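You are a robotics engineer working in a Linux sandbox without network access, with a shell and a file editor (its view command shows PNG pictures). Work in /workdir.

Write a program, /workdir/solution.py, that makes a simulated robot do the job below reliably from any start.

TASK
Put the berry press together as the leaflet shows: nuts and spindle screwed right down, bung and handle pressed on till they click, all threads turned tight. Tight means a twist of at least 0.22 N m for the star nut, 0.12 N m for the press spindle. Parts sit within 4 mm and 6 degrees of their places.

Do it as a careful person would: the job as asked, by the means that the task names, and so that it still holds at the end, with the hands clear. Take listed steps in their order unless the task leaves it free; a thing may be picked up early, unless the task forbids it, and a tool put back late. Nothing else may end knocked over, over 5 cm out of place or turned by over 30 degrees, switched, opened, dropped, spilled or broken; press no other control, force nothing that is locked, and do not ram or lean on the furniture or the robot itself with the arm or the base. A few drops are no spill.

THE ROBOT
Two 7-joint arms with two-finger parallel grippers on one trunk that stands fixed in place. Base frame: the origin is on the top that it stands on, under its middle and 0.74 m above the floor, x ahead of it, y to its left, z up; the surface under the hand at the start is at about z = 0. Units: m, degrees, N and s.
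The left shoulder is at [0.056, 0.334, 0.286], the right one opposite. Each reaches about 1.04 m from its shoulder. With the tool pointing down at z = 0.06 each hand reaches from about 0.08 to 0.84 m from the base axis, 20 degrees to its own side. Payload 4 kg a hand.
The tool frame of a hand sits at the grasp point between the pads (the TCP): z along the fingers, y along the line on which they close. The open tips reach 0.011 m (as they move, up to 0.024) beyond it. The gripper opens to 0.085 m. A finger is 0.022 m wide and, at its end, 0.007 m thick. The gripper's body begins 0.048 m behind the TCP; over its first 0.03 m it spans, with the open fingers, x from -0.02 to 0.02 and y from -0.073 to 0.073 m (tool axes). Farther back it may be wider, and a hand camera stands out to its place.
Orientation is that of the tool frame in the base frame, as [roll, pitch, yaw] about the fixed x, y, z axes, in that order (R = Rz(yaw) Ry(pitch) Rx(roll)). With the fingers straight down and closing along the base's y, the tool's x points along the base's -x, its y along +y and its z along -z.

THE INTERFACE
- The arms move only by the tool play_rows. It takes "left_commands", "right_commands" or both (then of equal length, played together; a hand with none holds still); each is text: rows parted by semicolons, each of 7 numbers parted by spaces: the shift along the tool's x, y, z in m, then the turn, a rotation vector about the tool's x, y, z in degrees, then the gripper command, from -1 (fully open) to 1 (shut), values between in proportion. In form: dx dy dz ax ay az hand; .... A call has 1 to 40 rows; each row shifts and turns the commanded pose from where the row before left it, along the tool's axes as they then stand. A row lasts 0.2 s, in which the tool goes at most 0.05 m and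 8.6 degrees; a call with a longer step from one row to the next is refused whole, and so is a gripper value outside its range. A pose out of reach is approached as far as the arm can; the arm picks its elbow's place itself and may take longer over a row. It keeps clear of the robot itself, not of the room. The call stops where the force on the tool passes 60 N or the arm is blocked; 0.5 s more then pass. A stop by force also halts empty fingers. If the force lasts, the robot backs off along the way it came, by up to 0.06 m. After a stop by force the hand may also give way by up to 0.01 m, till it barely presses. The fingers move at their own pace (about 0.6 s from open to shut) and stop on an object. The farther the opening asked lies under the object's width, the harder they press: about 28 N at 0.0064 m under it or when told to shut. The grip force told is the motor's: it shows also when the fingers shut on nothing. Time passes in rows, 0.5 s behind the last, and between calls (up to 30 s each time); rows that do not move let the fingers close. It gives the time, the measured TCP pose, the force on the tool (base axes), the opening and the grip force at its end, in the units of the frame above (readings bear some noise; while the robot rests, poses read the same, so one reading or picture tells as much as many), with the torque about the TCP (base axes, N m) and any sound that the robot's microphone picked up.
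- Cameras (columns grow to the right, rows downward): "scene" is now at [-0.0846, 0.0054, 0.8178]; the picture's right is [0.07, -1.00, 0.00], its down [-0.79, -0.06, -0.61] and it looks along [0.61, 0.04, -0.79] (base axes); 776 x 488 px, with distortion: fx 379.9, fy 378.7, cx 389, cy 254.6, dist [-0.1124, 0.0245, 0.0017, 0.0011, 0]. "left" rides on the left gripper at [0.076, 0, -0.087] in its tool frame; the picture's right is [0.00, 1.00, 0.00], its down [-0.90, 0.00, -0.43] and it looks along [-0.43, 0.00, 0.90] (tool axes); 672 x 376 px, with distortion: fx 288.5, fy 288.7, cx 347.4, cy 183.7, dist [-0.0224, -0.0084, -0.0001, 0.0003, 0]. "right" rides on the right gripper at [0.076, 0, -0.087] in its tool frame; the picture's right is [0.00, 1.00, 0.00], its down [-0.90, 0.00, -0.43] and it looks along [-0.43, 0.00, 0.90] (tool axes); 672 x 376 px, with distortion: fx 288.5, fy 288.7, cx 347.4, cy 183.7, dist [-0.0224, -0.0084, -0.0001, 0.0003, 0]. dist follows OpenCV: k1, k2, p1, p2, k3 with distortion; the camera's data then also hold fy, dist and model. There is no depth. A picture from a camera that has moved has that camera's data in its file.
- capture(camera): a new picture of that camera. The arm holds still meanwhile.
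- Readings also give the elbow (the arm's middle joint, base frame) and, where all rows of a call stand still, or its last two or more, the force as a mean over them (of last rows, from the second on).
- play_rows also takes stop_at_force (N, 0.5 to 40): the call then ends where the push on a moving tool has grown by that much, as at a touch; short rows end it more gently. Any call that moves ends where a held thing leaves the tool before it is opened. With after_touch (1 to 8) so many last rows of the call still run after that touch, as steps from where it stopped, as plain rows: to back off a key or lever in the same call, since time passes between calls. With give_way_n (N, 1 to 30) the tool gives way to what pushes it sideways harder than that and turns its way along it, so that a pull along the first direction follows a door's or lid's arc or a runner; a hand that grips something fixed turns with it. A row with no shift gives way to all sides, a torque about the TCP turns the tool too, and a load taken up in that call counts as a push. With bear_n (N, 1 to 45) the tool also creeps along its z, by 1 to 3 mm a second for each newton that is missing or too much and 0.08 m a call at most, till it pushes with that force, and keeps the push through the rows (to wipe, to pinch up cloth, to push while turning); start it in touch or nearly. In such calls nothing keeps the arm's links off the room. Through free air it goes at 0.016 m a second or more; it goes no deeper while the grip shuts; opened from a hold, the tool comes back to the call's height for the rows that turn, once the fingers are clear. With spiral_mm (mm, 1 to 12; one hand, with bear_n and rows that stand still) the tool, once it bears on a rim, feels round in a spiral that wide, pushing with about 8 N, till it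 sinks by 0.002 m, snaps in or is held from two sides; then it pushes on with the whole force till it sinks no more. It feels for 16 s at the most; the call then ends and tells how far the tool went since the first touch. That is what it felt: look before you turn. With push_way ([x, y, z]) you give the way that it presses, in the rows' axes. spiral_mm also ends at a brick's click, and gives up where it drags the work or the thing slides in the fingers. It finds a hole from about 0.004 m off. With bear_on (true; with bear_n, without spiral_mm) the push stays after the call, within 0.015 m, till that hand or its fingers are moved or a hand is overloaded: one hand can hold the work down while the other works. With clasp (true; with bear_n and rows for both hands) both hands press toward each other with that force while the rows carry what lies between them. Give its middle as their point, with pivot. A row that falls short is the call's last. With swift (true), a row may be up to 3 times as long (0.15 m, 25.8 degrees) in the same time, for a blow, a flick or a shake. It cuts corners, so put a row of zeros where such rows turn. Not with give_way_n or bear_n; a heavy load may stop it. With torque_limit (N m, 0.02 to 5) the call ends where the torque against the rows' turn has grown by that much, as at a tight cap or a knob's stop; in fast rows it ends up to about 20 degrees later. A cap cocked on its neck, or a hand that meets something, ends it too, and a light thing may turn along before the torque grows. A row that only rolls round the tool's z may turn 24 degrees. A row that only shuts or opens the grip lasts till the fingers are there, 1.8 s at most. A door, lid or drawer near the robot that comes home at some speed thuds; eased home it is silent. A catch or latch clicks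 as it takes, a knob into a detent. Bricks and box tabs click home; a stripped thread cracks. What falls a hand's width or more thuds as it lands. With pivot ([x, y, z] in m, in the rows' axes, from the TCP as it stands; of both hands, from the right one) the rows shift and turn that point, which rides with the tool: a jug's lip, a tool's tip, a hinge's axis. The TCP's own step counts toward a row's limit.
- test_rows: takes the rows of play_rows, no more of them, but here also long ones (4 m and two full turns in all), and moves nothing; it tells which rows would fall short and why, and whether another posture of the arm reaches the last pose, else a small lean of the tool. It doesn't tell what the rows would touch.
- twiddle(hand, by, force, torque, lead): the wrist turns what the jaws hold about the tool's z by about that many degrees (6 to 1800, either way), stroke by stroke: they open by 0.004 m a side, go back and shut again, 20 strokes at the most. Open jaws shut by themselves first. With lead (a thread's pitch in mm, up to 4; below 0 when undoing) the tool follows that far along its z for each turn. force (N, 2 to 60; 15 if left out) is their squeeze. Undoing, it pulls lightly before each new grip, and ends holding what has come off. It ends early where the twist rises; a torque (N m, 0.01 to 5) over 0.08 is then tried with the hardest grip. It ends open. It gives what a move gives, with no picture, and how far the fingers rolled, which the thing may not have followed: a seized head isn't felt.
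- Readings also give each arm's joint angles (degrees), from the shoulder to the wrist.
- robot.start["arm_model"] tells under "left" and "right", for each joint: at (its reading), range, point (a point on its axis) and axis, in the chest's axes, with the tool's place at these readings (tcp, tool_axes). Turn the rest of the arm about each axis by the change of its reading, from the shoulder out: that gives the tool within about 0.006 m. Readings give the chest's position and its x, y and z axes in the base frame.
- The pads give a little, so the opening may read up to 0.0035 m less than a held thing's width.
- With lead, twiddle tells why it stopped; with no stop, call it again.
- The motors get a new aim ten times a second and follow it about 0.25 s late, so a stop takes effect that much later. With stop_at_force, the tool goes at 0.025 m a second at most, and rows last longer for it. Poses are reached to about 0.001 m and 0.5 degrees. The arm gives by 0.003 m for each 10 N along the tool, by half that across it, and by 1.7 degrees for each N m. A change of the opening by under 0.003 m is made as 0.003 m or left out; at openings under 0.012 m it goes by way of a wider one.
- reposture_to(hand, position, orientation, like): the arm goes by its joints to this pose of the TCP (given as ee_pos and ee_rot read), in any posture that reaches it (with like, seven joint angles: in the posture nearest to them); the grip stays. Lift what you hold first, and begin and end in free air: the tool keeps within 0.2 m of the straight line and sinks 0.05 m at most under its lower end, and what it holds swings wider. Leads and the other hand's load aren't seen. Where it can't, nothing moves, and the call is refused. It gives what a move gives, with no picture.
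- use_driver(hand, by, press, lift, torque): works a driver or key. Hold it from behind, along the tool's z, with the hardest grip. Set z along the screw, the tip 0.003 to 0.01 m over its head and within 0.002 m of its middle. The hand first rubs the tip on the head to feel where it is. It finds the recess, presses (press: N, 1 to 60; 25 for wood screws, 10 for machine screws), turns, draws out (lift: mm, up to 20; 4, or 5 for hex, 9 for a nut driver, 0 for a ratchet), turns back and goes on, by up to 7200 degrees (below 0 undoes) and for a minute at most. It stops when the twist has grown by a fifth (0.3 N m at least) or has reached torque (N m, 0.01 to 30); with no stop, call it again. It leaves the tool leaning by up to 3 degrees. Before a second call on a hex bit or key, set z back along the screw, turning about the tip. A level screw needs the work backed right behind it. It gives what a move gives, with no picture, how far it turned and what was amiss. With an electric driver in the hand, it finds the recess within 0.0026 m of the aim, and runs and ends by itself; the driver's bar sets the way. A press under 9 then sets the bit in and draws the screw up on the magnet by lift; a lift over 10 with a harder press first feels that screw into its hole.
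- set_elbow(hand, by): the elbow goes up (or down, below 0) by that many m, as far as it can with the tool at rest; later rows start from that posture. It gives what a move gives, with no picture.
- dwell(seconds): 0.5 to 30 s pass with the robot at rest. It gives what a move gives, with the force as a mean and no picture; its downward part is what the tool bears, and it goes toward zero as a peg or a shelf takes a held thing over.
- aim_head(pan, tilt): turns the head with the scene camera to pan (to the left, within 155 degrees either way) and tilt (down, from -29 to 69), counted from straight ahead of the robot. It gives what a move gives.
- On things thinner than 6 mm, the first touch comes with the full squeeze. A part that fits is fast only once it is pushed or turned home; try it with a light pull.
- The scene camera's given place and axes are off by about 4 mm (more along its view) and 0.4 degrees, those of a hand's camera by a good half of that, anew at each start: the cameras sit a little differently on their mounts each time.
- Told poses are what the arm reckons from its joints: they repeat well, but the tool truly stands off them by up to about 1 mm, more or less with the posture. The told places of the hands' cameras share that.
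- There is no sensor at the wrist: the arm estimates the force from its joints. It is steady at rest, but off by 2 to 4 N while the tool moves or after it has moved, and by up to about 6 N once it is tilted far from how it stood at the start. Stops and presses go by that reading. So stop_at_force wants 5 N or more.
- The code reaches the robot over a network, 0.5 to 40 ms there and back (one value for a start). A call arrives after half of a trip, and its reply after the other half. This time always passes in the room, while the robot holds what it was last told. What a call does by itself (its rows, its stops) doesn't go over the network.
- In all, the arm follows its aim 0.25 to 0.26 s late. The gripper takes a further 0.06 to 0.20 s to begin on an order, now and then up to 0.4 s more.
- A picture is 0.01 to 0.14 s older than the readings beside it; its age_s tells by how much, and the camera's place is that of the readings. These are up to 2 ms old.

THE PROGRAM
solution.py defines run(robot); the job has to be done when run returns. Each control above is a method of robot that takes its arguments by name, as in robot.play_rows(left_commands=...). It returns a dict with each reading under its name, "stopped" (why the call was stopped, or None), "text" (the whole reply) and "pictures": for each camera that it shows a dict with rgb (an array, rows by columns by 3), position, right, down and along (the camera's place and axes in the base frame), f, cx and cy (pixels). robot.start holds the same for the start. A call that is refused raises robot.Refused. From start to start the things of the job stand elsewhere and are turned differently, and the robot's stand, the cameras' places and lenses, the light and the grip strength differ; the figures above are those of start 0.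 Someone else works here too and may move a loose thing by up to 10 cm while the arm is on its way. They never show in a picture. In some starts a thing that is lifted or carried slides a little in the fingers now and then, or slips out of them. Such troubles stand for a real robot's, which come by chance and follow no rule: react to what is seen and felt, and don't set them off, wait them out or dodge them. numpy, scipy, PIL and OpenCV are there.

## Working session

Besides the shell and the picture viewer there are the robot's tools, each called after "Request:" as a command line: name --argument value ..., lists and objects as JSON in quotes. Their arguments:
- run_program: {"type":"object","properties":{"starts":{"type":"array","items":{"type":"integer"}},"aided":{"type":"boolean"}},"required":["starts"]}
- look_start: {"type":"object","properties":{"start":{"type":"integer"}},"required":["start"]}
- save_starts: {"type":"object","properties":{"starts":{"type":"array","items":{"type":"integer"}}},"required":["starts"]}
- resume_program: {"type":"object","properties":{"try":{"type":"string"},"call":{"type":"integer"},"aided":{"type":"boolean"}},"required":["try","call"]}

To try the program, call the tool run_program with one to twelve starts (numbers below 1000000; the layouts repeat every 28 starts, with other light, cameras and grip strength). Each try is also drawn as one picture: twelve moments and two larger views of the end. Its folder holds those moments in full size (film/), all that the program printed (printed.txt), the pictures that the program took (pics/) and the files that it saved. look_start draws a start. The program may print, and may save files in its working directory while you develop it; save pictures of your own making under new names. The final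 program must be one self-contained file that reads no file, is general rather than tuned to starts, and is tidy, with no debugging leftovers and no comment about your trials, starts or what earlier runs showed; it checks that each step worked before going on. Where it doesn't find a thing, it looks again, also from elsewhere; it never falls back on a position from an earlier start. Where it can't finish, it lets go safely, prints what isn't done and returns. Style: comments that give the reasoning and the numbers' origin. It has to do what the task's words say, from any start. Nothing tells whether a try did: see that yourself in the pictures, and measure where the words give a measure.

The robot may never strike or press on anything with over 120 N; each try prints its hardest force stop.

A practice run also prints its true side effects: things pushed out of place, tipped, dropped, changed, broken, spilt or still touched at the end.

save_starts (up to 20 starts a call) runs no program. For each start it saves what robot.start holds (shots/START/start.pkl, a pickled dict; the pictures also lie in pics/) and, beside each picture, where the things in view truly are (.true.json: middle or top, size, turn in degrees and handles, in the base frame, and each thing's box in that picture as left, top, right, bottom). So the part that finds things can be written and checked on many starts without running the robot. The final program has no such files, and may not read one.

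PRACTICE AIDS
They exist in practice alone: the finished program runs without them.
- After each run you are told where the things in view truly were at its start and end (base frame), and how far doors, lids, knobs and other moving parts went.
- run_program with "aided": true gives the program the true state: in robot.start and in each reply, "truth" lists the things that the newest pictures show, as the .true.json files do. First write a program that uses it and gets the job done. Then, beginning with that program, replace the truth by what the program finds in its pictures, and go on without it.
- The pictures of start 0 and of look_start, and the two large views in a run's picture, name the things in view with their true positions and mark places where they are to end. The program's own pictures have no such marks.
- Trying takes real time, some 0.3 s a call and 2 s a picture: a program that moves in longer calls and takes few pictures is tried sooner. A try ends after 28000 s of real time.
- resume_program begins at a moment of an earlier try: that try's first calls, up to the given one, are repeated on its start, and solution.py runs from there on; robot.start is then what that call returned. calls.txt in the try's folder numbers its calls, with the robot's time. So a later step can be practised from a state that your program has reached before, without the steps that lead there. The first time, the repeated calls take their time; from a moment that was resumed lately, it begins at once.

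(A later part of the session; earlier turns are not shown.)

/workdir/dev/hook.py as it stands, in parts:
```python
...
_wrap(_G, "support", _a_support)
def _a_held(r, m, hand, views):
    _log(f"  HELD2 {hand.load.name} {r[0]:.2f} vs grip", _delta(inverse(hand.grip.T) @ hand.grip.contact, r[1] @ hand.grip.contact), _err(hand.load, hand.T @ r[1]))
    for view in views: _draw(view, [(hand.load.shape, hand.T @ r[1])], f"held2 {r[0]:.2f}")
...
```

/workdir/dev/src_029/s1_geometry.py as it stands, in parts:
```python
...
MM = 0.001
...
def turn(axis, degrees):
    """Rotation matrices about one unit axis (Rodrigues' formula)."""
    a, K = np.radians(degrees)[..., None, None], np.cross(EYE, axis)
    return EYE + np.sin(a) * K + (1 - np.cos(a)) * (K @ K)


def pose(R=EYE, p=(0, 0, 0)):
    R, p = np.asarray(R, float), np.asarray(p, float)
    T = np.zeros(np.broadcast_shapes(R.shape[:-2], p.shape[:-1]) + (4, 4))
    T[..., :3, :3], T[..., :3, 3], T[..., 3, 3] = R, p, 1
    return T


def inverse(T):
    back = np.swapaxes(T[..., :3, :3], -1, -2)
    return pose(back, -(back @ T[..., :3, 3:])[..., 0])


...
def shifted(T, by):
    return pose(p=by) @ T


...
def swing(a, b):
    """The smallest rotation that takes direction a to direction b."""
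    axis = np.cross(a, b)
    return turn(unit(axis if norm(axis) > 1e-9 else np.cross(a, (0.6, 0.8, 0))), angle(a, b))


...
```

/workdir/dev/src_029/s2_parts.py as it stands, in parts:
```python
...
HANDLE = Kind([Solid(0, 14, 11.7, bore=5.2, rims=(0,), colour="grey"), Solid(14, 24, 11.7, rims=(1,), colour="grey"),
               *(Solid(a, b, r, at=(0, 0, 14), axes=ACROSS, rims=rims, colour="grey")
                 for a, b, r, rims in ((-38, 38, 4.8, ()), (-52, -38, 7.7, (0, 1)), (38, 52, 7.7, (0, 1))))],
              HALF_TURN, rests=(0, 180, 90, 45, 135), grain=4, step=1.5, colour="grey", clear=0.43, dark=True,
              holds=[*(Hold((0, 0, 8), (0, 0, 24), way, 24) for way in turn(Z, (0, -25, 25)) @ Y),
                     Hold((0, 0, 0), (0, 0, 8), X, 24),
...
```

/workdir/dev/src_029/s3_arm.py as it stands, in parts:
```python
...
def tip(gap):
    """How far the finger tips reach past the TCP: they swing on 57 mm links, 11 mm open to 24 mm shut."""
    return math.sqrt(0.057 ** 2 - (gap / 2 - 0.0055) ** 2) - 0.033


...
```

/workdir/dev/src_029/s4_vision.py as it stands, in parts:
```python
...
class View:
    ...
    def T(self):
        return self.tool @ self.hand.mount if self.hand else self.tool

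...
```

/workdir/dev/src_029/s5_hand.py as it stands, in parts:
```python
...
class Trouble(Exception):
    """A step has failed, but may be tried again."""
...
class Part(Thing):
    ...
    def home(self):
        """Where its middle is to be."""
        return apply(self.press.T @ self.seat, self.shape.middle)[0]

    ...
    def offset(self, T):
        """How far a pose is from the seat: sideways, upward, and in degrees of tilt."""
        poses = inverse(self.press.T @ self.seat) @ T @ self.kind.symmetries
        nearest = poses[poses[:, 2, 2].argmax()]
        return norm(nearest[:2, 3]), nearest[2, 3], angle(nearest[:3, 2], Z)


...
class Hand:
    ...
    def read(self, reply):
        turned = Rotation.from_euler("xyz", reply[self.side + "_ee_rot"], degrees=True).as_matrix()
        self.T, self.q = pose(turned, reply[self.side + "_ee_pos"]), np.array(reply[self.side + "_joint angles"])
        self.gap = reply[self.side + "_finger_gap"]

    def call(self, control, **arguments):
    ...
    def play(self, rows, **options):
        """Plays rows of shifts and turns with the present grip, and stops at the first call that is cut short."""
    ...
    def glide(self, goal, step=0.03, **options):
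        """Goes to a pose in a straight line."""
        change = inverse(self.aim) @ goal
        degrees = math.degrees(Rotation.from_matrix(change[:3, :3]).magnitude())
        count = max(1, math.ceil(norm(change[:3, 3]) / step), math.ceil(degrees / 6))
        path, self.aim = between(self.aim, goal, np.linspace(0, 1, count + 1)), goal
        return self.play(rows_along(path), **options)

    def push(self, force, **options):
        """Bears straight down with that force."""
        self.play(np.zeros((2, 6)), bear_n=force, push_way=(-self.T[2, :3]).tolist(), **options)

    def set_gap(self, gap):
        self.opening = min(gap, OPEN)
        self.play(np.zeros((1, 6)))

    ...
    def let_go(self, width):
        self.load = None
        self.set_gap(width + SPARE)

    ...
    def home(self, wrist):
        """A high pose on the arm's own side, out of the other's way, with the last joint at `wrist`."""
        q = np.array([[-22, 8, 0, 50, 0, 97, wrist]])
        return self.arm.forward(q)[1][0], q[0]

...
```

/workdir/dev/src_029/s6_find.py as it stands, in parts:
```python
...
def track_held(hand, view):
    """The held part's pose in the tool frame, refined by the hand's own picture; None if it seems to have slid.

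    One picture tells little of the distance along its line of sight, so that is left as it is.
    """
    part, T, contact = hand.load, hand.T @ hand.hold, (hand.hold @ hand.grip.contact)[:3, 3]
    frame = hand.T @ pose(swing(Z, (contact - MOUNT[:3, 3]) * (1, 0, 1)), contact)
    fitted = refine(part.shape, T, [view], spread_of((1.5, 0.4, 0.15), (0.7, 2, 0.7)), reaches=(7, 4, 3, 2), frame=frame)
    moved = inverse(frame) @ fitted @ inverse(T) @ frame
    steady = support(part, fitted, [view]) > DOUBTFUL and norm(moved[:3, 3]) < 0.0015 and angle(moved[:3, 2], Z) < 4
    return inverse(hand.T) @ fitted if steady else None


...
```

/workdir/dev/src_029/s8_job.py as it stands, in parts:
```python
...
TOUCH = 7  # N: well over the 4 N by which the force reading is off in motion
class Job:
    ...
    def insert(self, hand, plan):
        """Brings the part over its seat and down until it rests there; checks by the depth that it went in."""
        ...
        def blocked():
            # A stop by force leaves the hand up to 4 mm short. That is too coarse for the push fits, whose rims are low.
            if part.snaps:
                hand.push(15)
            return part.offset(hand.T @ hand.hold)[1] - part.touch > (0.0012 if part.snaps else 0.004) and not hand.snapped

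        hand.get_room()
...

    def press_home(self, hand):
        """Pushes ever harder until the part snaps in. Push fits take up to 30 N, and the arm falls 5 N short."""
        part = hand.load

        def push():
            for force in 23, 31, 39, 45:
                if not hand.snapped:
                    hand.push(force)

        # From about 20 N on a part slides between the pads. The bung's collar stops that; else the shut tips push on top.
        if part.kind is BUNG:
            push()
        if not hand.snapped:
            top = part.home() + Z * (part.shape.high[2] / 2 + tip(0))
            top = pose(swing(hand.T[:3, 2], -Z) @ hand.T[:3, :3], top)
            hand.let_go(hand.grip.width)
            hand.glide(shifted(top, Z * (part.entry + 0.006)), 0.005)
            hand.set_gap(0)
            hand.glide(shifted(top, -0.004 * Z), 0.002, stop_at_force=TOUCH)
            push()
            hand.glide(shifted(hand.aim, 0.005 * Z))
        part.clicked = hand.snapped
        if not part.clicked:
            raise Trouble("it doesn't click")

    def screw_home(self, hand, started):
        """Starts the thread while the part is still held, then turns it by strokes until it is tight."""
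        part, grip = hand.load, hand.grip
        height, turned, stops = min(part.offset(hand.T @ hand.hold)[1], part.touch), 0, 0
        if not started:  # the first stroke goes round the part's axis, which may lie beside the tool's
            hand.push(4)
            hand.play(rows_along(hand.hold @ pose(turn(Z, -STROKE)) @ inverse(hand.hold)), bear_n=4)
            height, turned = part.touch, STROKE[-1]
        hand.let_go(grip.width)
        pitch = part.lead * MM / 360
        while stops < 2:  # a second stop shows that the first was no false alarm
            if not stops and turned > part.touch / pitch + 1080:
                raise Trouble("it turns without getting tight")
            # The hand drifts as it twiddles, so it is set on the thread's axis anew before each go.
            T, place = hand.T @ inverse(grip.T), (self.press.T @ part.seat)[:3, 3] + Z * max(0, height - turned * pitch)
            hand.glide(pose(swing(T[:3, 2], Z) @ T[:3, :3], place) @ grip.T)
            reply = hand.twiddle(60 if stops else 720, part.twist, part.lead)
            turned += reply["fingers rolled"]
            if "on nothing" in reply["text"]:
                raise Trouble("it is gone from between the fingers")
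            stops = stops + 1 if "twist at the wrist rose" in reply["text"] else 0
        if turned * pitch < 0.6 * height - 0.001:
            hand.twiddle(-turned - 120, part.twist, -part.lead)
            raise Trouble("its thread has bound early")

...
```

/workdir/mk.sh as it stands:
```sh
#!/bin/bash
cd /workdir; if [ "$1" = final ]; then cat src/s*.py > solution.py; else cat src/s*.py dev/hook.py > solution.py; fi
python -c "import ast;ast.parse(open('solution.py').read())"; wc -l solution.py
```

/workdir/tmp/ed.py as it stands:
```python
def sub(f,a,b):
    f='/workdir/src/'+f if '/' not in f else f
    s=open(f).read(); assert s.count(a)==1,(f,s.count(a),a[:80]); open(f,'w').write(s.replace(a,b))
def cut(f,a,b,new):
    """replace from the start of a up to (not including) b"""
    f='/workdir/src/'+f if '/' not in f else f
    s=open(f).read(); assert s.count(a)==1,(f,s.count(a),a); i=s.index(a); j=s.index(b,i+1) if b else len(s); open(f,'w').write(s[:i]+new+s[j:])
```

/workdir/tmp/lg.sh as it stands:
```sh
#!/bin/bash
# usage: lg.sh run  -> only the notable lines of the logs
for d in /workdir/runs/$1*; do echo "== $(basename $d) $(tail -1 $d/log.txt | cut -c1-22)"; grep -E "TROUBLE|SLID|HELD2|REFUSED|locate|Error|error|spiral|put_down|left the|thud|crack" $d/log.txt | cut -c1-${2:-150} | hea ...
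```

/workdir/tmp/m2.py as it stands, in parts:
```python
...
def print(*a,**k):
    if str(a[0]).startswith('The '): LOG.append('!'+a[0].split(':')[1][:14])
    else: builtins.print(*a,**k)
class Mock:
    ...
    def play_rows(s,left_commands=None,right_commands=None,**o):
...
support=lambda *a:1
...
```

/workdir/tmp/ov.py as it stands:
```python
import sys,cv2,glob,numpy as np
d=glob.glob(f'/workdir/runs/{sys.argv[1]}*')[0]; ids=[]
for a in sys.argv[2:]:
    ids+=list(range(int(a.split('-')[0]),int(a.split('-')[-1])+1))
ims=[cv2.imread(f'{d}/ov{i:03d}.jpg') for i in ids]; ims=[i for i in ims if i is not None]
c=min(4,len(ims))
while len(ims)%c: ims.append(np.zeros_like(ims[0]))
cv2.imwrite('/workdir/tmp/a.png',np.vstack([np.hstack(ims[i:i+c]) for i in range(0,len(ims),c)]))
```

```bash
cd /workdir && for s in 16 17 19 20 22; do echo == $s; sed -n '/ATTEMPT bung/,/DONE bung/p' runs/029_start$s/log.txt | grep -E "bear_n|stop_at|TROUBLE" | sed -e 's/play_rows//' -e "s/stopped in row//" | cut -c8-165 | awk '{$1=$1};1' | tail -6; done; sed -n '/ATTEMPT handle/,/DONE handle/p' runs/029_start17/log.txt | grep -E "bear_n|stop_at|TROUBLE" | cut -c1-150
```

```text
== 16
#143 c 116] {'stop_at_force': 7} [' 11 (right hand): the force on the'] p [ 528.3 -114.5 80.7] F [ 1.8 -1.2 -1.1] gap 15.9
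#144 c 116] {'bear_n': 15} [] p [ 528.7 -114.6 79.6] F [-2.4 -3.5 14.2] gap 15.9
#145 c 116] {'bear_n': 23} [] p [ 529. -115. 77.9] F [-2.9 -4.6 18.5] gap 15.9
#146 c 116] {'bear_n': 31} [] p [ 529.3 -115. 74.1] F [-4.4 -5.1 24.2] gap 15.9
#147 c 116] {'bear_n': 39} [] p [ 529.4 -115.3 73.3] F [-8.7 -6.9 36.3] gap 15.9
#148 c 116] {'bear_n': 45} ['heard: snap'] p [ 528.8 -115.4 68. ] F [-10.1 -7.2 36.1] gap 15.9
== 17
#104 c 81] {'stop_at_force': 7} [' 13 (right hand): the force on the'] p [550.8 58.3 74. ] F [0. 0. 1.] gap 16.0
#105 c 81] {'bear_n': 15} [] p [550.9 58.3 73.3] F [-4.8 -3.4 12.3] gap 16.0
#106 c 81] {'bear_n': 23} ['heard: snap'] p [550.8 58.1 68.6] F [-5.8 -5.3 13.4] gap 16.0
== 19
#145 c 98] {'stop_at_force': 7} [' 11 (right hand): the force on the'] p [507.3 17.1 83.1] F [-1. 0.3 -1.9] gap 16.4
#146 c 98] {'bear_n': 15} [] p [507.5 17.1 79.9] F [-4.6 -2.5 10.7] gap 16.4
#147 c 98] {'bear_n': 23} [] p [508. 17.4 78.6] F [-6.4 -4.2 19.4] gap 16.4
#148 c 98] {'bear_n': 31} ['heard: snap'] p [508.2 16.2 71.4] F [-7.8 -6.5 20. ] gap 16.1
== 20
#108 c 88] {'stop_at_force': 7} [' 12 (right hand): the force on the'] p [543.3 39.9 80.3] F [-1. -1.2 -1.1] gap 16.4
#109 c 88] {'bear_n': 15} [] p [544. 40.4 78.4] F [-4. -3.6 11. ] gap 16.4
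#110 c 88] {'bear_n': 23} ['heard: snap'] p [544.9 40.4 73.4] F [-4.7 -4.3 13.9] gap 16.4
== 22
# 82 c 76] {'stop_at_force': 7} [' 37 (left hand): the force on the '] p [382. -21.6 35.5] F [-1.6 1.1 1.9] gap 36.1
#127 c 98] {'stop_at_force': 7} [' 12 (right hand): the force on the'] p [533.1 77.7 79.2] F [ 0.3 -2.1 1.5] gap 16.1
#128 c 98] {'bear_n': 15} [] p [533. 77.8 76.8] F [ 0.3 -4.8 8.1] gap 16.1
#129 c 98] {'bear_n': 23} [] p [533. 78.2 74.6] F [-3.1 -8.2 16.3] gap 16.1
#130 c 98] {'bear_n': 31} ['heard: snap'] p [533.4 78.1 70.3] F [ -5. -10.4 24.6] gap 16.1
[  1372 #456 c 149]     play_rows {'stop_at_force': 7} ['stopped in row 16 (left hand): the force on the '] p [491.3 113.7 251.3] F [ 0.6 -1.   1.4] g
[  1373 #457 c 149]     play_rows {'bear_n': 15} [] p [491.4 113.7 251.1] F [-1.1 -0.9 12.6] gap 23.7
[  1379 #461 c 149]     play_rows {'stop_at_force': 7} ['stopped in row 8 (left hand): the force on the t'] p [491.3 113.4 271.6] F [-2.2 -0.1  1.4] g
[  1380 #462 c 149]     play_rows {'bear_n': 23} [] p [491.6 113.2 271.3] F [-5.  -0.2 17.8] gap 0.0
[  1381 #463 c 149]     play_rows {'bear_n': 31} ['heard: snap'] p [491.  113.  270.3] F [-7.3  2.3 28.3] gap 0.0
```

```bash
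cd /workdir && cp solution.py tmp/sol_keep.py && cat > solution.py <<'E'
import numpy as np
from scipy.spatial.transform import Rotation
np.set_printoptions(precision=1,suppress=True)
def run(robot):
    s='right'; r=robot.start
    def show(tag,r):
        print(tag,np.array(r[s+'_ee_pos'])*1e3,np.array(r[s+'_ee_rot']),'F',np.array(r[s+'_force']),'T',r[s+'_ft_torque'],round(r[s+'_finger_gap']*1e3,1),[l[:90] for l in r['text'].splitlines() if l.startswith(('heard','stopped'))],r['clock'])
    show('start',r)
    R=Rotation.from_euler('xyz',r[s+'_ee_rot'],degrees=True).as_matrix()
    for f in 15,23,31,39,45,4:
        r=robot.play_rows(**{s+'_commands':'0 0 0 0 0 0 1; 0 0 0 0 0 0 1'},bear_n=f,push_way=(-R[2]).tolist(),give_way_n=2)
        show(f,r)
    r=robot.play_rows(**{s+'_commands':'0 0 0 0 0 0 0.37'}); show('open',r)
    r=robot.play_rows(**{s+'_commands':'0 0 -0.02 0 0 0 0.37; 0 0 -0.02 0 0 0 0.37'}); show('up 40',r)
E
```

```text
(no output)
```

Request:
resume_program --try "029_start16" --call 143

```text
start 16: the program ran to its end; ended at 335 s after 8 calls; force stops 0; side effects: none; picture: runs/030_start16/film.png
truly, at the start (base frame, m): berry press base middle [0.509, -0.06, 0.089], turned 19.0 degrees; drain plate middle [0.598, -0.285, 0.024], turned 125.0 degrees; press basket middle [0.378, -0.436, 0.052], turned 74.0 degrees; wooden ram middle [0.363, -0.273, 0.055], turned 87.0 degrees; press yoke middle [0.485, 0.195, 0.02], turned 92.0 degrees; spacer sleeve middle [0.385, 0.115, 0.075], turned 90.0 degrees; spacer sleeve middle [0.385, 0.185, 0.075], turned 90.0 degrees; star nut middle [0.641, 0.183, 0.011], turned -143.0 degrees; star nut middle [0.548, 0.218, 0.02], turned 41.0 degrees; press spindle middle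 [0.333, 0.235, 0.019], turned -179.0 degrees; press handle middle [0.442, 0.368, 0.021], turned -121.0 degrees; outlet bung middle [0.563, 0.279, 0.018], turned 120.0 degrees; press fittings board middle [0.485, 0.225, 0.02], turned 90.0 degrees; berry press leaflet middle [0.156, -0.029, 0.133], turned 89.0 degrees; press parts board middle [0.472, -0.366, 0.005], turned 89.0 degrees
truly, at the end (base frame, m): berry press base middle [0.509, -0.06, 0.089], turned 19.0 degrees; drain plate middle [0.598, -0.285, 0.024], turned 125.0 degrees; press basket middle [0.378, -0.436, 0.052], turned 74.0 degrees; wooden ram middle [0.363, -0.273, 0.055], turned 87.0 degrees; press yoke middle [0.485, 0.195, 0.02], turned 92.0 degrees; spacer sleeve middle [0.385, 0.115, 0.075], turned 90.0 degrees; spacer sleeve middle [0.385, 0.185, 0.075], turned 90.0 degrees; star nut middle [0.641, 0.183, 0.012], turned -143.0 degrees; star nut middle [0.548, 0.218, 0.02], turned 41.0 degrees; press spindle middle [0.333, 0.235, 0.019], turned -179.0 degrees; press handle middle [0.442, 0.368, 0.021], turned -121.0 degrees; outlet bung middle [0.528, -0.115, 0.047], turned 155.0 degrees; press parts board middle [0.472, -0.366, 0.005], turned 89.0 degrees; press fittings board middle [0.485, 0.225, 0.02], turned 90.0 degrees; berry press leaflet middle [0.156, -0.029, 0.133], turned 89.0 degrees
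start [ 528.4 -114.6   80.5] [179.9  -0.1 139.2] F [ 1.8 -1.2 -1.1] T [0.15, 0.3, 0.12] 15.9 ['stopped in row 11 (right hand): the force on the tool changed by as much as was asked; the'] 327.4
15 [ 528.7 -114.6   79.5] [179.9   0.  139.1] F [-2.4 -3.5 14.2] T [0.04, 0.48, 0.1] 15.9 [] 328.3
23 [ 528.7 -115.    78. ] [179.6   0.3 139.1] F [-1.5 -3.6 18.9] T [0.05, 0.39, 0.15] 15.9 [] 329.3
31 [ 528.8 -115.5   74.9] [179.4   0.4 139.1] F [-2.  -3.1 24.3] T [0.02, 0.38, 0.21] 15.9 [] 330.2
39 [ 528.5 -115.8   72.5] [179.2   0.5 139.1] F [-3.9 -4.7 35.5] T [0.0, 0.39, 0.19] 15.9 [] 331.1
45 [ 527.7 -115.5   67.5] [178.8   0.7 139.2] F [-3.3 -2.9 36.1] T [0.1, 0.28, 0.21] 15.9 ['heard: snap'] 332.1
4 [ 527.  -114.9   68.5] [178.6   0.6 139.2] F [8.4 2.9 7.1] T [0.31, 0.0, 0.1] 15.9 [] 333.0
open [ 527.  -114.8   68.5] [178.6   0.7 139.2] F [ 1.9 -1.3 -0.7] T [0.29, 0.3, 0.06] 26.3 [] 334.4
up 40 [ 520.9 -118.4  101.5] [-180.     0.1  139.2] F [ 0.  -1.7 -1.1] T [0.18, 0.02, -0.21] 26.3 [] 335.3
```

```bash
cd /workdir && cat > solution.py <<'E'
import numpy as np
from scipy.spatial.transform import Rotation
np.set_printoptions(precision=1,suppress=True)
def run(robot):
    s='right'; r=robot.start
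    def show(tag,r):
        print(tag,np.array(r[s+'_ee_pos'])*1e3,np.array(r[s+'_ee_rot']),'F',np.array(r[s+'_force']),'T',r[s+'_ft_torque'],round(r[s+'_finger_gap']*1e3,1),[l[:20] for l in r['text'].splitlines() if l.startswith(('heard','stopped'))],r['clock'])
    show('start',r)
    R=Rotation.from_euler('xyz',r[s+'_ee_rot'],degrees=True).as_matrix()
    F0=np.array(r[s+'_force']); tot=0
    for f in 12,12,16,16,20,20,24,24,28,28,32,32,36,36,40:
        side=(np.array(r[s+'_force'])-F0)*(1,1,0); d=R.T@side*0.0007; tot=tot+side*0.7
        r=robot.play_rows(**{s+'_commands':f'{d[0]:.5f} {d[1]:.5f} {d[2]:.5f} 0 0 0 1; 0 0 0 0 0 0 1'},bear_n=f,push_way=(-R[2]).tolist())
        show(f'{f} {tot[:2]}',r)
        if 'heard' in r['text']: break
E
```

```text
(no output)
```

Request:
resume_program --try "029_start16" --call 143

```text
start 16: the program ran to its end; ended at 332 s after 5 calls; force stops 0; side effects: press bung is still touched; picture: runs/031_start16/film.png
truly, at the start (base frame, m): berry press base middle [0.509, -0.06, 0.089], turned 19.0 degrees; drain plate middle [0.598, -0.285, 0.024], turned 125.0 degrees; press basket middle [0.378, -0.436, 0.052], turned 74.0 degrees; wooden ram middle [0.363, -0.273, 0.055], turned 87.0 degrees; press yoke middle [0.485, 0.195, 0.02], turned 92.0 degrees; spacer sleeve middle [0.385, 0.115, 0.075], turned 90.0 degrees; spacer sleeve middle [0.385, 0.185, 0.075], turned 90.0 degrees; star nut middle [0.641, 0.183, 0.011], turned -143.0 degrees; star nut middle [0.548, 0.218, 0.02], turned 41.0 degrees; press spindle middle [0.333, 0.235, 0.019], turned -179.0 degrees; press handle middle [0.442, 0.368, 0.021], turned -121.0 degrees; outlet bung middle [0.563, 0.279, 0.018], turned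 120.0 degrees; press fittings board middle [0.485, 0.225, 0.02], turned 90.0 degrees; berry press leaflet middle [0.156, -0.029, 0.133], turned 89.0 degrees; press parts board middle [0.472, -0.366, 0.005], turned 89.0 degrees
truly, at the end (base frame, m): berry press base middle [0.509, -0.06, 0.089], turned 19.0 degrees; drain plate middle [0.598, -0.285, 0.024], turned 125.0 degrees; press basket middle [0.378, -0.436, 0.052], turned 74.0 degrees; wooden ram middle [0.363, -0.273, 0.055], turned 87.0 degrees; press yoke middle [0.485, 0.195, 0.02], turned 92.0 degrees; spacer sleeve middle [0.385, 0.115, 0.075], turned 90.0 degrees; spacer sleeve middle [0.385, 0.185, 0.075], turned 90.0 degrees; star nut middle [0.641, 0.183, 0.012], turned -143.0 degrees; star nut middle [0.548, 0.218, 0.02], turned 41.0 degrees; press spindle middle [0.333, 0.235, 0.019], turned -179.0 degrees; press handle middle [0.442, 0.368, 0.021], turned -121.0 degrees; outlet bung middle [0.529, -0.115, 0.046], turned 154.0 degrees; press parts board middle [0.472, -0.366, 0.005], turned 89.0 degrees; press fittings board middle [0.485, 0.225, 0.02], turned 90.0 degrees; berry press leaflet middle [0.156, -0.029, 0.133], turned 89.0 degrees
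start [ 528.4 -114.6   80.5] [179.9  -0.1 139.2] F [ 1.8 -1.2 -1.1] T [0.15, 0.3, 0.12] 15.9 ['stopped in row 11 (r'] 327.4
12 [0. 0.] [ 528.5 -114.5   79.5] [179.9   0.  139.2] F [-2.  -3.1 12.6] T [0.05, 0.45, 0.09] 15.9 [] 328.3
12 [-2.7 -1.3] [ 528.1 -114.8   79.4] [179.5   0.1 139.2] F [ 1.4 -0.4 10.1] T [0.12, 0.26, 0.09] 15.9 [] 329.3
16 [-2.9 -0.8] [ 527.8 -114.7   79. ] [179.4   0.3 139.1] F [ 1.8 -1.9 13.3] T [0.09, 0.27, 0.07] 15.9 [] 330.2
16 [-2.9 -1.3] [ 527.6 -114.8   78.6] [179.3   0.3 139.2] F [ 1.5 -1.  14.8] T [0.09, 0.25, 0.08] 15.9 [] 331.1
20 [-3.1 -1.1] [ 527.4 -114.4   74.7] [179.4   0.3 139.2] F [ 0.5 -0.8 14.1] T [0.1, 0.33, 0.19] 15.9 ['heard: snap'] 332.1
```

```bash
cd /workdir && sed -i "s/s='right'; r=robot.start/r=robot.start; s=min(('left','right'),key=lambda s:r[s+'_ee_pos'][2])/" solution.py && sed -n '/ATTEMPT handle/,/DONE handle/p' runs/029_start16/log.txt | grep -E "bear_n|stop_at|TROUBLE" | cut -c1-170
```

```text
[  1376 #454 c 169]     play_rows {'stop_at_force': 7} ['stopped in row 14 (left hand): the force on the '] p [502.8 -42.8 251. ] F [ 0.3 -0.4  3.7] gap 23.7
[  1377 #455 c 169]     play_rows {'bear_n': 15} [] p [502.9 -42.9 250.6] F [-1.5  0.9 11.6] gap 23.7
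[  1384 #459 c 169]     play_rows {'stop_at_force': 7} ['stopped in row 9 (left hand): the force on the t'] p [503.3 -43.2 271.4] F [0.8 0.1 2.2] gap 0.0
[  1385 #460 c 169]     play_rows {'bear_n': 23} [] p [503.4 -43.4 271. ] F [-1.9  4.7 17. ] gap 0.0
[  1386 #461 c 169]     play_rows {'bear_n': 31} ['heard: snap'] p [503.  -43.1 269.9] F [-3.9  5.8 28. ] gap 0.0
```

Request:
resume_program --try "029_start22" --call 486

```text
start 22: the program ran to its end; ended at 1458 s after 7 calls; force stops 0; side effects: press handle is still touched; picture: runs/032_start22/film.png
truly, at the start (base frame, m): berry press base middle [0.492, 0.119, 0.089], turned 45.0 degrees; drain plate middle [0.42, -0.14, 0.024], turned 43.0 degrees; press basket middle [0.323, -0.27, 0.052], turned 42.0 degrees; wooden ram middle [0.266, -0.111, 0.055], turned -115.0 degrees; press yoke middle [0.717, 0.279, 0.02], turned 51.0 degrees; spacer sleeve middle [0.589, 0.284, 0.075], turned 49.0 degrees; spacer sleeve middle [0.635, 0.337, 0.075], turned 49.0 degrees; star nut middle [0.741, 0.153, 0.02], turned 49.0 degrees; star nut middle [0.791, 0.236, 0.02], turned -167.0 degrees; press spindle middle [0.674, 0.417, 0.021], turned -156.0 degrees; press handle middle [0.814, 0.409, 0.021], turned -56.0 degrees; outlet bung middle [0.859, 0.26, 0.018], turned 84.0 degrees; press parts board middle [0.318, -0.141, 0.005], turned 43.0 degrees; berry press leaflet middle [0.273, 0.199, 0.133], turned 43.0 degrees; press fittings board middle [0.737, 0.302, 0.02], turned 49.0 degrees; citrus press lever middle [0.772, 0.786, 0.386], turned to 80.0 degrees (shut 80.0, open 0.0)
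truly, at the end (base frame, m): berry press base middle [0.492, 0.119, 0.089], turned 45.0 degrees; drain plate middle [0.479, 0.132, 0.037], turned 29.0 degrees; press basket middle [0.48, 0.132, 0.071], turned 17.0 degrees; wooden ram middle [0.479, 0.131, 0.098], turned -70.0 degrees; press yoke middle [0.478, 0.132, 0.161], turned 45.0 degrees; spacer sleeve middle [0.539, 0.192, 0.084], turned 43.0 degrees; spacer sleeve middle [0.418, 0.073, 0.084], turned 8.0 degrees; star nut middle [0.539, 0.192, 0.177], turned 22.0 degrees; star nut middle [0.418, 0.072, 0.177], turned 19.0 degrees; press spindle middle [0.479, 0.132, 0.19], turned -151.0 degrees; press handle middle [0.479, 0.132, 0.234], turned -140.0 degrees; outlet bung middle [0.532, 0.077, 0.046], turned -70.0 degrees; berry press leaflet middle [0.273, 0.199, 0.133], turned 43.0 degrees; press fittings board middle [0.737, 0.301, 0.02], turned 49.0 degrees; press parts board middle [0.318, -0.141, 0.005], turned 43.0 degrees
truly, parts that move: citrus press lever turns from 80 (shut) to 0 (open) degrees: 80 at the start, 80 to 80 on the way, 80 at the end
start [478.7 131.4 250.5] [ 179.8   -0.2 -135.3] F [-1.1  0.5  0.7] T [0.21, -0.1, 0.01] 23.9 ['stopped in row 14 (l'] 1451.2
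12 [0. 0.] [478.8 131.3 250.3] [ 179.9   -0.1 -135.3] F [-3.1  1.5 11.3] T [0.3, 0.04, 0.04] 23.9 [] 1452.1
12 [-1.4  0.7] [478.7 131.3 250.3] [ 180.     0.  -135.3] F [-1.4  1.1 10.7] T [0.28, -0.01, 0.03] 23.9 [] 1453.0
16 [-1.6  1.1] [478.6 131.4 250.2] [-179.8    0.  -135.3] F [-2.3  0.4 15.5] T [0.28, -0.02, 0.04] 23.9 [] 1453.9
16 [-2.4  1.1] [478.5 131.3 250.2] [-179.7    0.1 -135.3] F [-0.7  1.3 15.2] T [0.28, -0.04, 0.02] 23.9 [] 1454.8
20 [-2.2  1.6] [478.4 131.4 250.1] [-179.5    0.2 -135.3] F [-1.3  0.6 18.3] T [0.27, -0.04, 0.03] 23.9 [] 1455.7
20 [-2.3  1.7] [478.5 131.4 250. ] [-179.4    0.2 -135.3] F [-1.8  0.8 20.2] T [0.27, -0.05, 0.04] 23.9 [] 1456.6
24 [-2.8  1.9] [478.4 131.7 248.7] [-179.4    0.3 -135.3] F [-2.4  2.  22.8] T [0.16, -0.12, 0.04] 23.9 ['heard: snap'] 1457.5
```

```bash
cd /workdir && cp tmp/sol_keep.py solution.py; ls runs/029_start22/ov* | tail -1; n=$(ls runs/029_start22/ov* | wc -l); python tmp/ov.py 029_start22 $((n-7))-$n
```

```text
runs/029_start22/ov094.jpg
```

View /workdir/tmp/a.png

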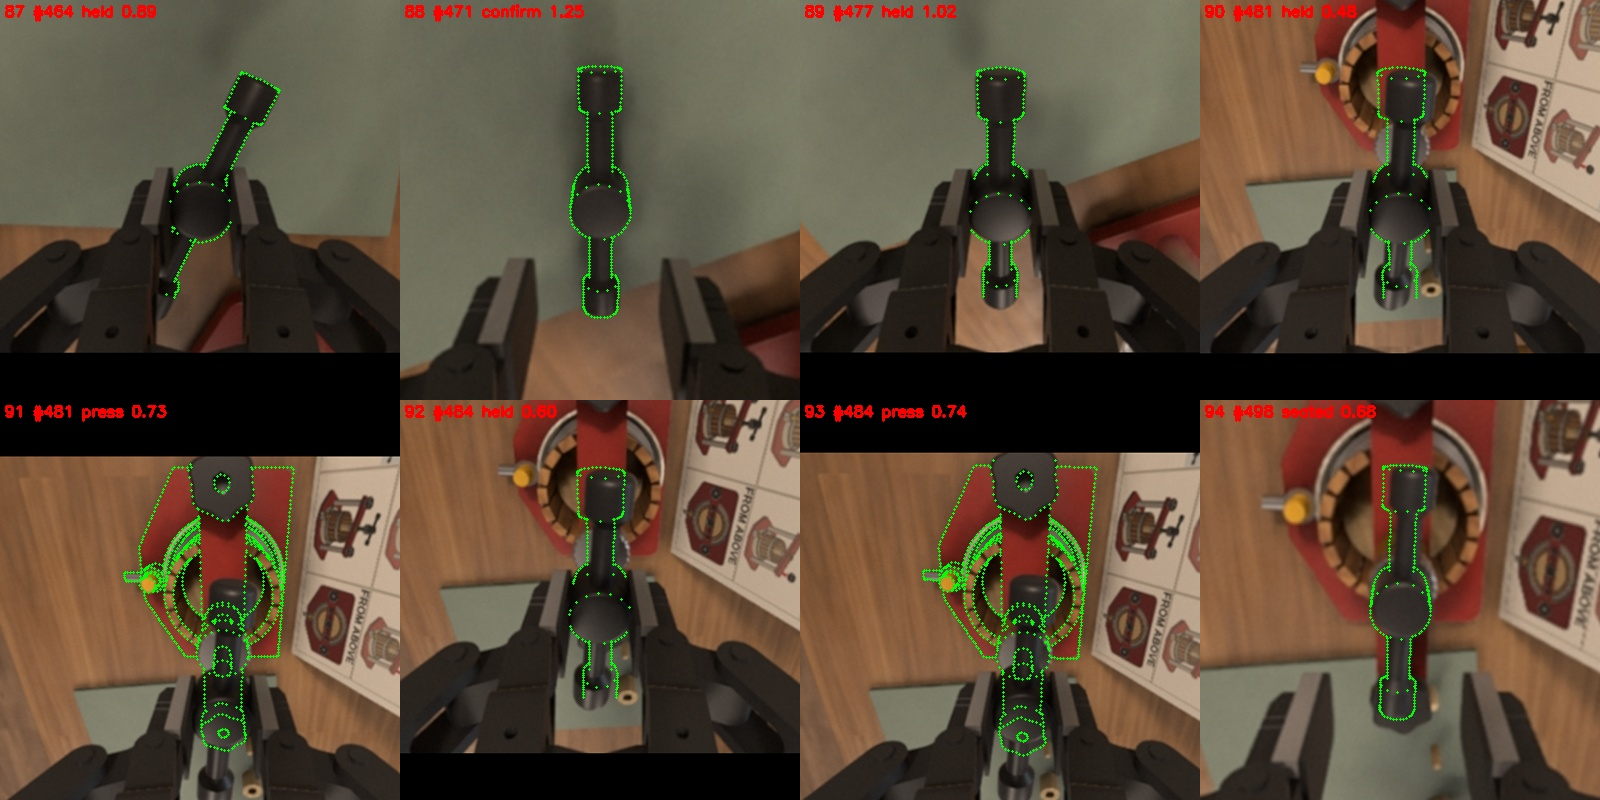

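```bash
cd /workdir && python - <<'E'
import sys; sys.path.insert(0,'/workdir/tmp')
from ed import *
cut('s5_hand.py','''    def push(self, force''','''    def set_gap''','''    def push(self, force, shift=0 * Z, **options):
        """Bears straight down with that force, while the aim shifts sideways."""
        rows = np.outer((1, 0), [*shift @ self.T[:3, :3], 0, 0, 0])
        self.play(rows, bear_n=force, push_way=(-self.T[2, :3]).tolist(), **options)

    def press(self, most):
        """Pushes ever harder, up to `most`, until something snaps. Returns the tool's pose under that push.

        The arm gives askew, so a push brings a side load of nearly half its size, which would jam a push fit.
        That is taken off step by step: across the tool, arm and fingers give by about 0.7 mm a newton.
        """
        idle, aside = self.force, 0 * Z
        for force in range(12, most + 1, 4):
            if not self.snapped:
                shift = 0.7 * MM * (self.force - idle) * (1, 1, 0)
                self.push(force, shift)
                aside = aside + shift
        T = self.T
        self.push(4, -aside)  # a tensed arm is far off the aim from which the next rows count
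        return T

''')
sub('s5_hand.py','''        self.gap = reply[self.side + "_finger_gap"]
''','''        self.gap, self.force = reply[self.side + "_finger_gap"], np.array(reply[self.side + "_force"])
''')
sub('s8_job.py','''            if part.snaps:
                hand.push(15)
            return part.offset(hand.T @ hand.hold)[1] - part.touch > (0.0012 if part.snaps else 0.004) and not hand.snapped
''','''            T, slack = (hand.press(16), 0.0012) if part.snaps else (hand.T, 0.004)
            return part.offset(T @ hand.hold)[1] > part.touch + slack and not hand.snapped
''')
cut('s8_job.py','''    def press_home(self''','''    def screw_home''','''    def press_home(self, hand):
        """Pushes until the part snaps in. Push fits take up to 30 N, and friction and the arm's reckoning add to that."""
        part = hand.load
        hand.press(36)
        if not hand.snapped:  # from about 25 N on it slides between the pads, so the shut finger tips push on its top
            top = part.home() + Z * (part.shape.high[2] / 2 + tip(0))
            top = pose(swing(hand.T[:3, 2], -Z) @ hand.T[:3, :3], top)
            hand.let_go(hand.grip.width)
            hand.glide(shifted(top, Z * (part.entry + 0.008)), 0.005)
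            hand.set_gap(0)
            hand.glide(shifted(top, -0.006 * Z), 0.002, stop_at_force=TOUCH)
            hand.press(44)
            hand.glide(shifted(hand.aim, 0.008 * Z))
        part.clicked = hand.snapped
        if not part.clicked:
            raise Trouble("it doesn't click")

''')
sub('s6_find.py','''    frame = hand.T @ pose(swing(Z, (contact''','''    if part.kind is HANDLE:  # its round hub can roll between the pads, and only here does that show
        rolled = T @ hand.grip.contact @ pose(turn(X, range(-14, 15, 2))) @ inverse(hand.grip.contact)
        T = max(rolled, key=lambda T: support(part, T, [view]))
    frame = hand.T @ pose(swing(Z, (contact''')
E
grep -n "_force\|bear_n\|snap" tmp/mock.py tmp/m2.py 2>/dev/null | head; grep -n "^X, Y\|^Z\|X, Y, Z" src/s1_geometry.py
```

```text
tmp/m2.py:26:        return {**s.st,'text':'heard: snap' if o.get('bear_n',0)>25 else ''}
21:X, Y, Z = EYE = np.eye(3)
```

```bash
cd /workdir && tmp/lg.sh 029 150 30 | grep -v "held \|HELD2\|put_down" | cut -c1-150; sed -n '/ATTEMPT spindle/,/DONE spindle/p' runs/029_start19/log.txt | cut -c1-150 | head -24
```

```text
== 029_start16 [  1396 #468 c 169] EN
[   161 # 67 c  65]   locate
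[   282 #112 c 114] TROUBLE in pass_over : it has slid in the fingers
[   618 #300 c 152]     play_rows {'bear_n': 8, 'spiral_mm': 4} ['stopped in row 2 (right hand): it sank and bears'] p [509.9 -40.  173.9] F [ 0.5 -1.
== 029_start17 [  1389 #469 c 149] EN
[   434 #214 c 101]     play_rows {'bear_n': 8, 'spiral_mm': 4} [] p [544.6 180.5 157.3] F [-2.  -6.6  9.2] gap 17.6
== 029_start18 [  1822 #651 c 321] EN
[   336 #119 c 154]     reposture_to {'hand': 'left', 'position': [0.6318431325048546, 0.26305848526248915, 0.2923799193268404], 'orientation': [-115.
[   336 #119 c 154] TROUBLE in pass_over : it has left the fingers
[   336 #119 c 154]   locate
[   445 #169 c 178] TROUBLE in confirm : it doesn't lie as it was seen before
[   511 #195 c 208] TROUBLE in pass_over : it has slid in the fingers
[   571 #240 c 211] TROUBLE in press_home : it doesn't click
[   775 #363 c 230]     play_rows {'bear_n': 8, 'spiral_mm': 4} [] p [464.7  14.6 236.5] F [-2.   0.  -1.8] gap 18.8
[   875 #415 c 242]     play_rows {'bear_n': 8, 'spiral_mm': 4} ['stopped in row 2 (left hand): it sank and bears '] p [509.   48.8 174.2] F [-3.9 -2.
[  1444 #535 c 266] TROUBLE in confirm : it doesn't lie as it was seen before
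== 029_start19 [  1688 #577 c 418] EN
[    43 # 21 c   5]   locate
[   390 #174 c 100]     play_rows {'bear_n': 8, 'spiral_mm': 4} [] p [576.4  45.8  60.6] F [-3.4 -1.6  9.1] gap 21.7
[   644 #312 c 125]     play_rows {'bear_n': 8, 'spiral_mm': 4} ['stopped in row 2 (left hand): it sank and bears '] p [575.   49.2 183.8] F [ 0.7 -0.
[   663 #314 c 125]     play_rows {'bear_n': 8, 'spiral_mm': 4} [] p [576.1  50.8 173.7] F [-14.4  -7.9   5.3] gap 30.1
[   694 #337 c 128] hook error Traceback (most recent call last):
TypeError: _a_held() takes 4 positional arguments but 5 were given
[   712 #348 c 129] hook error Traceback (most recent call last):
TypeError: _a_held() takes 4 positional arguments but 5 were given
[  1215 #428 c 142] TROUBLE in attempt : it has left the fingers
[  1215 #428 c 142]   locate
[  1264 #448 c 159] REFUSED reposture_to [374.8 137.9 241.8] it found no way there; nothing moved
== 029_start20 [  1307 #453 c 144] EN
[   346 #178 c  96]     reposture_to {'hand': 'right', 'position': [0.48604430701496104, -0.17043031798170835, 0.2800040338638065], 'orientation': [-1
[   346 #178 c  96] TROUBLE in insert : it has left the fingers
[   346 #178 c  96]   locate
[   558 #288 c 127]     play_rows {'bear_n': 8, 'spiral_mm': 4} ['stopped in row 2 (left hand): it sank and bears '] p [470.4  72.8 173.5] F [ 1.3 -0.
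== 029_start22 [  1469 #499 c 164] EN
[   582 #287 c 130]     play_rows {'bear_n': 8, 'spiral_mm': 4} ['stopped in row 2 (left hand): it sank and bears '] p [476.1 129.7 174.9] F [ 0.3  1.
[  1196 #420 c 136] ATTEMPT spindle
[  1196 #420 c 142]   pick spindle ('left', 29, array([-10.3,   0. ,  68. ]), array([1., 0., 0.]), 'lean', 2)
[  1208 #424 c 142]   search spindle r0.01 n1 -> 0.71 mid [715.1 466.9  12.8] tilt 93 err [-1.9  0.9 -2.2]
[  1208 #424 c 142]   confirm spindle 0.68 d [ 0.1 -0.1 -0.3] r [-0.1 -0.1  0.8] mid [715.6 466.4  14. ] tilt 89 err [-1.4  0.4 -1. ]
[  1214 #427 c 142]   closed left 29.1 of 29
[  1215 #428 c 142]     play_rows {'stop_at_force': 20} ['stopped in row 7 (left hand): the held thing lef'] p [697.2 478.5  55.8] F [ 1.7 -2.2 -2. ] 
[  1215 #428 c 142] TROUBLE in attempt : it has left the fingers
[  1215 #428 c 142] ATTEMPT spindle
[  1215 #428 c 142]   locate
[  1238 #437 c 143]   search spindle r0.18 n3 -> 0.93 mid [713.7 466.7  14.1] tilt 93 err [-3.3 -0.3 -0.9]
[  1238 #437 c 155]   pick spindle ('left', 12, array([20.5,  0. , 42. ]), array([-1.,  0., -0.]), 'lean', 4)
[  1255 #441 c 155]   search spindle r0.01 n1 -> 0.79 mid [713.4 466.9  13.8] tilt 93 err [-3.6 -0.1 -1.2]
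[  1255 #441 c 155]   confirm spindle 0.83 d [-0.3  0.2 -0.1] r [ 0.   0.  -0.4] mid [713.5 467.   14.1] tilt 93 err [-3.5  0.  -0.9]
[  1260 #444 c 155]   closed left 11.2 of 12
[  1264 #447 c 155]   held spindle 0.87  vs grip d [-0.2 -0.3 -0.1] r [-0.   1.1 -0.1] mid [713.3 467.3  73.1] tilt 92 err [-2.7  0.3 -0.9]
[  1264 #447 c 158]   pass_over
[  1264 #448 c 159] REFUSED reposture_to [374.8 137.9 241.8] it found no way there; nothing moved
[  1284 #453 c 159]   held spindle 0.99  vs grip d [-0.2 -0.3 -0.1] r [-0.   0.2 -0.2] mid [323.4  62.1 200.8] tilt 37 err [-0.6 -1.9  1.8]
[  1291 #460 c 159]   HELD2 spindle 1.21 vs grip d [ 0.3 -0.  -1.3] r [-0.   0.1 -0.1] mid [323.9  62.9 201.8] tilt 37 err [-0.1 -1.1  2.8]
[  1297 #463 c 159]   closed right 28.5 of 29
[  1304 #468 c 159]   held spindle 0.93  vs grip d [ 0.2 -0.1  0.2] r [-0.   0.5  0. ] mid [323.4  63.5 200.6] tilt 38 err [ 0.4 -0.5  2.6]
[  1312 #474 c 160]   held spindle 1.15  vs grip d [0.2 0.2 0.1] r [-1.2  0.4  0. ] mid [577.4  48.3 252.6] tilt 1 err [-1.6  0.3  1.6]
[  1312 #474 c 160]   press 1.01 d [-0.1  0.4 -0. ] r [-0.  -0.   0.2] at [576.9  47.3  -1.3]
[  1315 #477 c 160]   held spindle 1.21  vs grip d [0.1 0.2 0.1] r [-1.4  0.3  0. ] mid [576.6  47.5 228.5] tilt 1 err [-1.4  0.5  1.5]
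```

```bash
cd /workdir && sed -i 's/def _a_held(r, m, hand, views):/def _a_held(r, m, hand, views, reach=14):/' dev/hook.py && sed -n '/ATTEMPT handle/,/DONE handle/p' runs/029_start19/log.txt | cut -c1-150 | head -30;  sed -n '/ATTEMPT yoke/,/DONE yoke/p' runs/029_start19/log.txt | cut -c1-170 | tail -9
```

```text
[  1488 #494 c 161] ATTEMPT handle
[  1488 #494 c 177]   pick handle ('left', 24, array([  0. ,   9.3, -17.2]), array([ 0. , -0.7,  0.7]), 'lean', 45)
[  1522 #502 c 178]   search handle r0.01 n1 -> 0.83 mid [937.3 380.7  10.9] tilt 180 err [ 0.3 -0.3 -1.1]
[  1522 #502 c 178]   confirm handle 0.84 d [3.3 1.3 0. ] r [ 0.1 -0.2 -0.1] mid [937.3 380.7  10.7] tilt 180 err [ 0.3 -0.3 -1.3]
[  1528 #505 c 178]   closed left 23.9 of 24
[  1532 #508 c 178]   held handle 1.27  vs grip d [-0.2 -0.  -0.2] r [0.  0.6 0.1] mid [937.7 380.6  70.1] tilt 179 err [ 0.7 -0.4 -1.9]
[  1532 #508 c 183]   put_down
[  1551 #515 c 184]   held handle 1.23  vs grip d [-0.3 -0.  -0.2] r [ 0.2  0.8 -0.1] mid [ 426.8 -102.9   90.1] tilt 179 err [ 0.8  0.1 -1.9]
[  1562 #518 c 412]   pick handle ('left', 16, array([39.9,  0. , -3.9]), array([0.3, 0. , 1. ]), 'lean', 15)
[  1600 #523 c 413]   search handle r0.01 n1 -> 0.76 mid [ 424.5 -101.2   20. ] tilt 180 err [-0.5  1.8 -1. ]
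[  1600 #523 c 413]   confirm handle 0.81 d [-2.3  1.4 -0.2] r [ 0.6 -0.1 -0.2] mid [ 424.6 -101.3   19.8] tilt 179 err [-0.4  1.7 -1.2]
[  1605 #526 c 413]   closed left 16.7 of 16
[  1609 #529 c 413]   held handle 0.86  vs grip d [-0.8  0.1 -0.6] r [ 0.  -1.  -0.2] mid [ 424.3 -101.5   80.1] tilt 179 err [-0.7  0.5 -0.9]
[  1609 #529 c 415]   pass_over
[  1620 #534 c 415]   held handle 0.89  vs grip d [-0.8  0.1 -0.6] r [ 0.  -1.  -0.4] mid [537.2 166.8 353. ] tilt 90 err [-0.8 -0.2 -0. ]
[  1636 #544 c 416]   HELD2 handle 0.99 vs grip d [-0.   0.2 -0.7] r [ 0.1 -0.9 -0.6] mid [537.5 167.  352.3] tilt 90 err [-0.5  0.  -0.7]
[  1641 #547 c 416]   closed right 23.6 of 24
[  1648 #552 c 416]   held handle 0.71  vs grip d [-1.   0.  -0.7] r [-0.1 -1.6  0.2] mid [538.5 167.5 352.4] tilt 91 err [ 0.5  0.5 -0.6]
[  1660 #558 c 417]   held handle 0.80  vs grip d [-0.9 -0.1 -0.7] r [-0.1 -1.7  0. ] mid [576.8  47.7 266.6] tilt 0 err [-0.2 -0.3 -1.4]
[  1660 #558 c 417]   press 0.91 d [0.6 0.7 0. ] r [ 0.  -0.  -0.1] at [577.5  48.   -1.2]
[  1662 #561 c 417]   held handle 0.89  vs grip d [-1.  -0.1 -0.7] r [-0.2 -1.8  0. ] mid [576.7  47.7 258.7] tilt 0 err [-0.3 -0.3 -1.3]
[  1662 #561 c 418]   press 0.90 d [ 0.2 -0.   0. ] r [ 0.  -0.   0.2] at [577.7  48.   -1.2]
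[  1667 #563 c 418]     play_rows {'stop_at_force': 7} ['stopped in row 15 (right hand): the force on the'] p [577.7  48.5 251. ] F [-0.1 -2.1  0.5] g
[  1668 #564 c 418]     play_rows {'bear_n': 15} [] p [577.8  48.7 250.7] F [-2.5 -3.6 10.5] gap 23.6
[  1668 #564 c 418]   inserted off 0.3 -2.0 0.3 cost 161
[  1668 #564 c 418]   press_home
[  1675 #568 c 418]     play_rows {'stop_at_force': 7} ['stopped in row 9 (right hand): the force on the '] p [577.9  48.4 271.3] F [ 1.9 -2.7  2.9] g
[  1676 #569 c 418]     play_rows {'bear_n': 23} [] p [578.1  48.4 271. ] F [ 0.5 -4.6 16. ] gap 0.0
[  1677 #570 c 418]     play_rows {'bear_n': 31} ['heard: snap'] p [577.7  47.9 269.7] F [-1.8 -5.8 26. ] gap 0.0
[  1683 #575 c 418]   seated handle n1 1.05 off 0.8 0.8 0.1 mid [576.8  47.7 231.5] tilt 0 err [-0.2 -0.3 -2.5]
[   635 #309 c 125]   held yoke 0.69  vs grip d [ 0.2 -0.   0.2] r [-0.   0.6 -0.1] mid [577.   46.5 198.6] tilt 0 err [ 0.  -0.5 -1.4]
[   635 #309 c 125]   press 0.95 d [ 0.1 -0.6 -0. ] r [ 0.  -0.  -0.2] at [577.3  46.5  -1.3]
[   640 #311 c 125]     play_rows {'stop_at_force': 7} ['stopped in row 13 (left hand): the force on the '] p [576.6  49.8 193.1] F [-0.6 -1.7 -1. ] gap 30.1
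[   644 #312 c 125]     play_rows {'bear_n': 8, 'spiral_mm': 4} ['stopped in row 2 (left hand): it sank and bears '] p [575.   49.2 183.8] F [ 0.7 -0.2 -0.7] gap 30.1
[   645 #313 c 125]     play_rows {'stop_at_force': 7} ['stopped in row 4 (left hand): the force on the t'] p [575.   49.1 183.8] F [ 0.1 -0.6 -0.1] gap 30.1
[   663 #314 c 125]     play_rows {'bear_n': 8, 'spiral_mm': 4} [] p [576.1  50.8 173.7] F [-14.4  -7.9   5.3] gap 30.1
[   663 #314 c 125]   inserted off 1.0 -0.3 1.4 cost 46
[   668 #318 c 126]   seated yoke n1 0.92 off 0.7 0.8 0.2 mid [576.6  47.  160.5] tilt 0 err [-0.4 -1.  -0.5]
[   668 #318 c 126] DONE yoke
```

```bash
cd /workdir && ./mk.sh && rm -rf dev/src_029x && cp -r src dev/src_033 && export OMP_NUM_THREADS=1 OPENBLAS_NUM_THREADS=1 && timeout 400 python tmp/m2.py 23 2>&1 | tail -4
```

```text
2027 solution.py
23 sim 972 cpu 48 bun:l12@3,r16@58,c40 dra:r22@0,c23 bas:r10@0,c24 ram:r24@0,c38 sle:l19@0,c65(13s) sle:l19@15,c95 yok:l30@0,c40 sta:l32@0,c37 sta:l32@0,c38 spi:l12@7,r29@54,c28 han:l16@0,r24@97,c69
```

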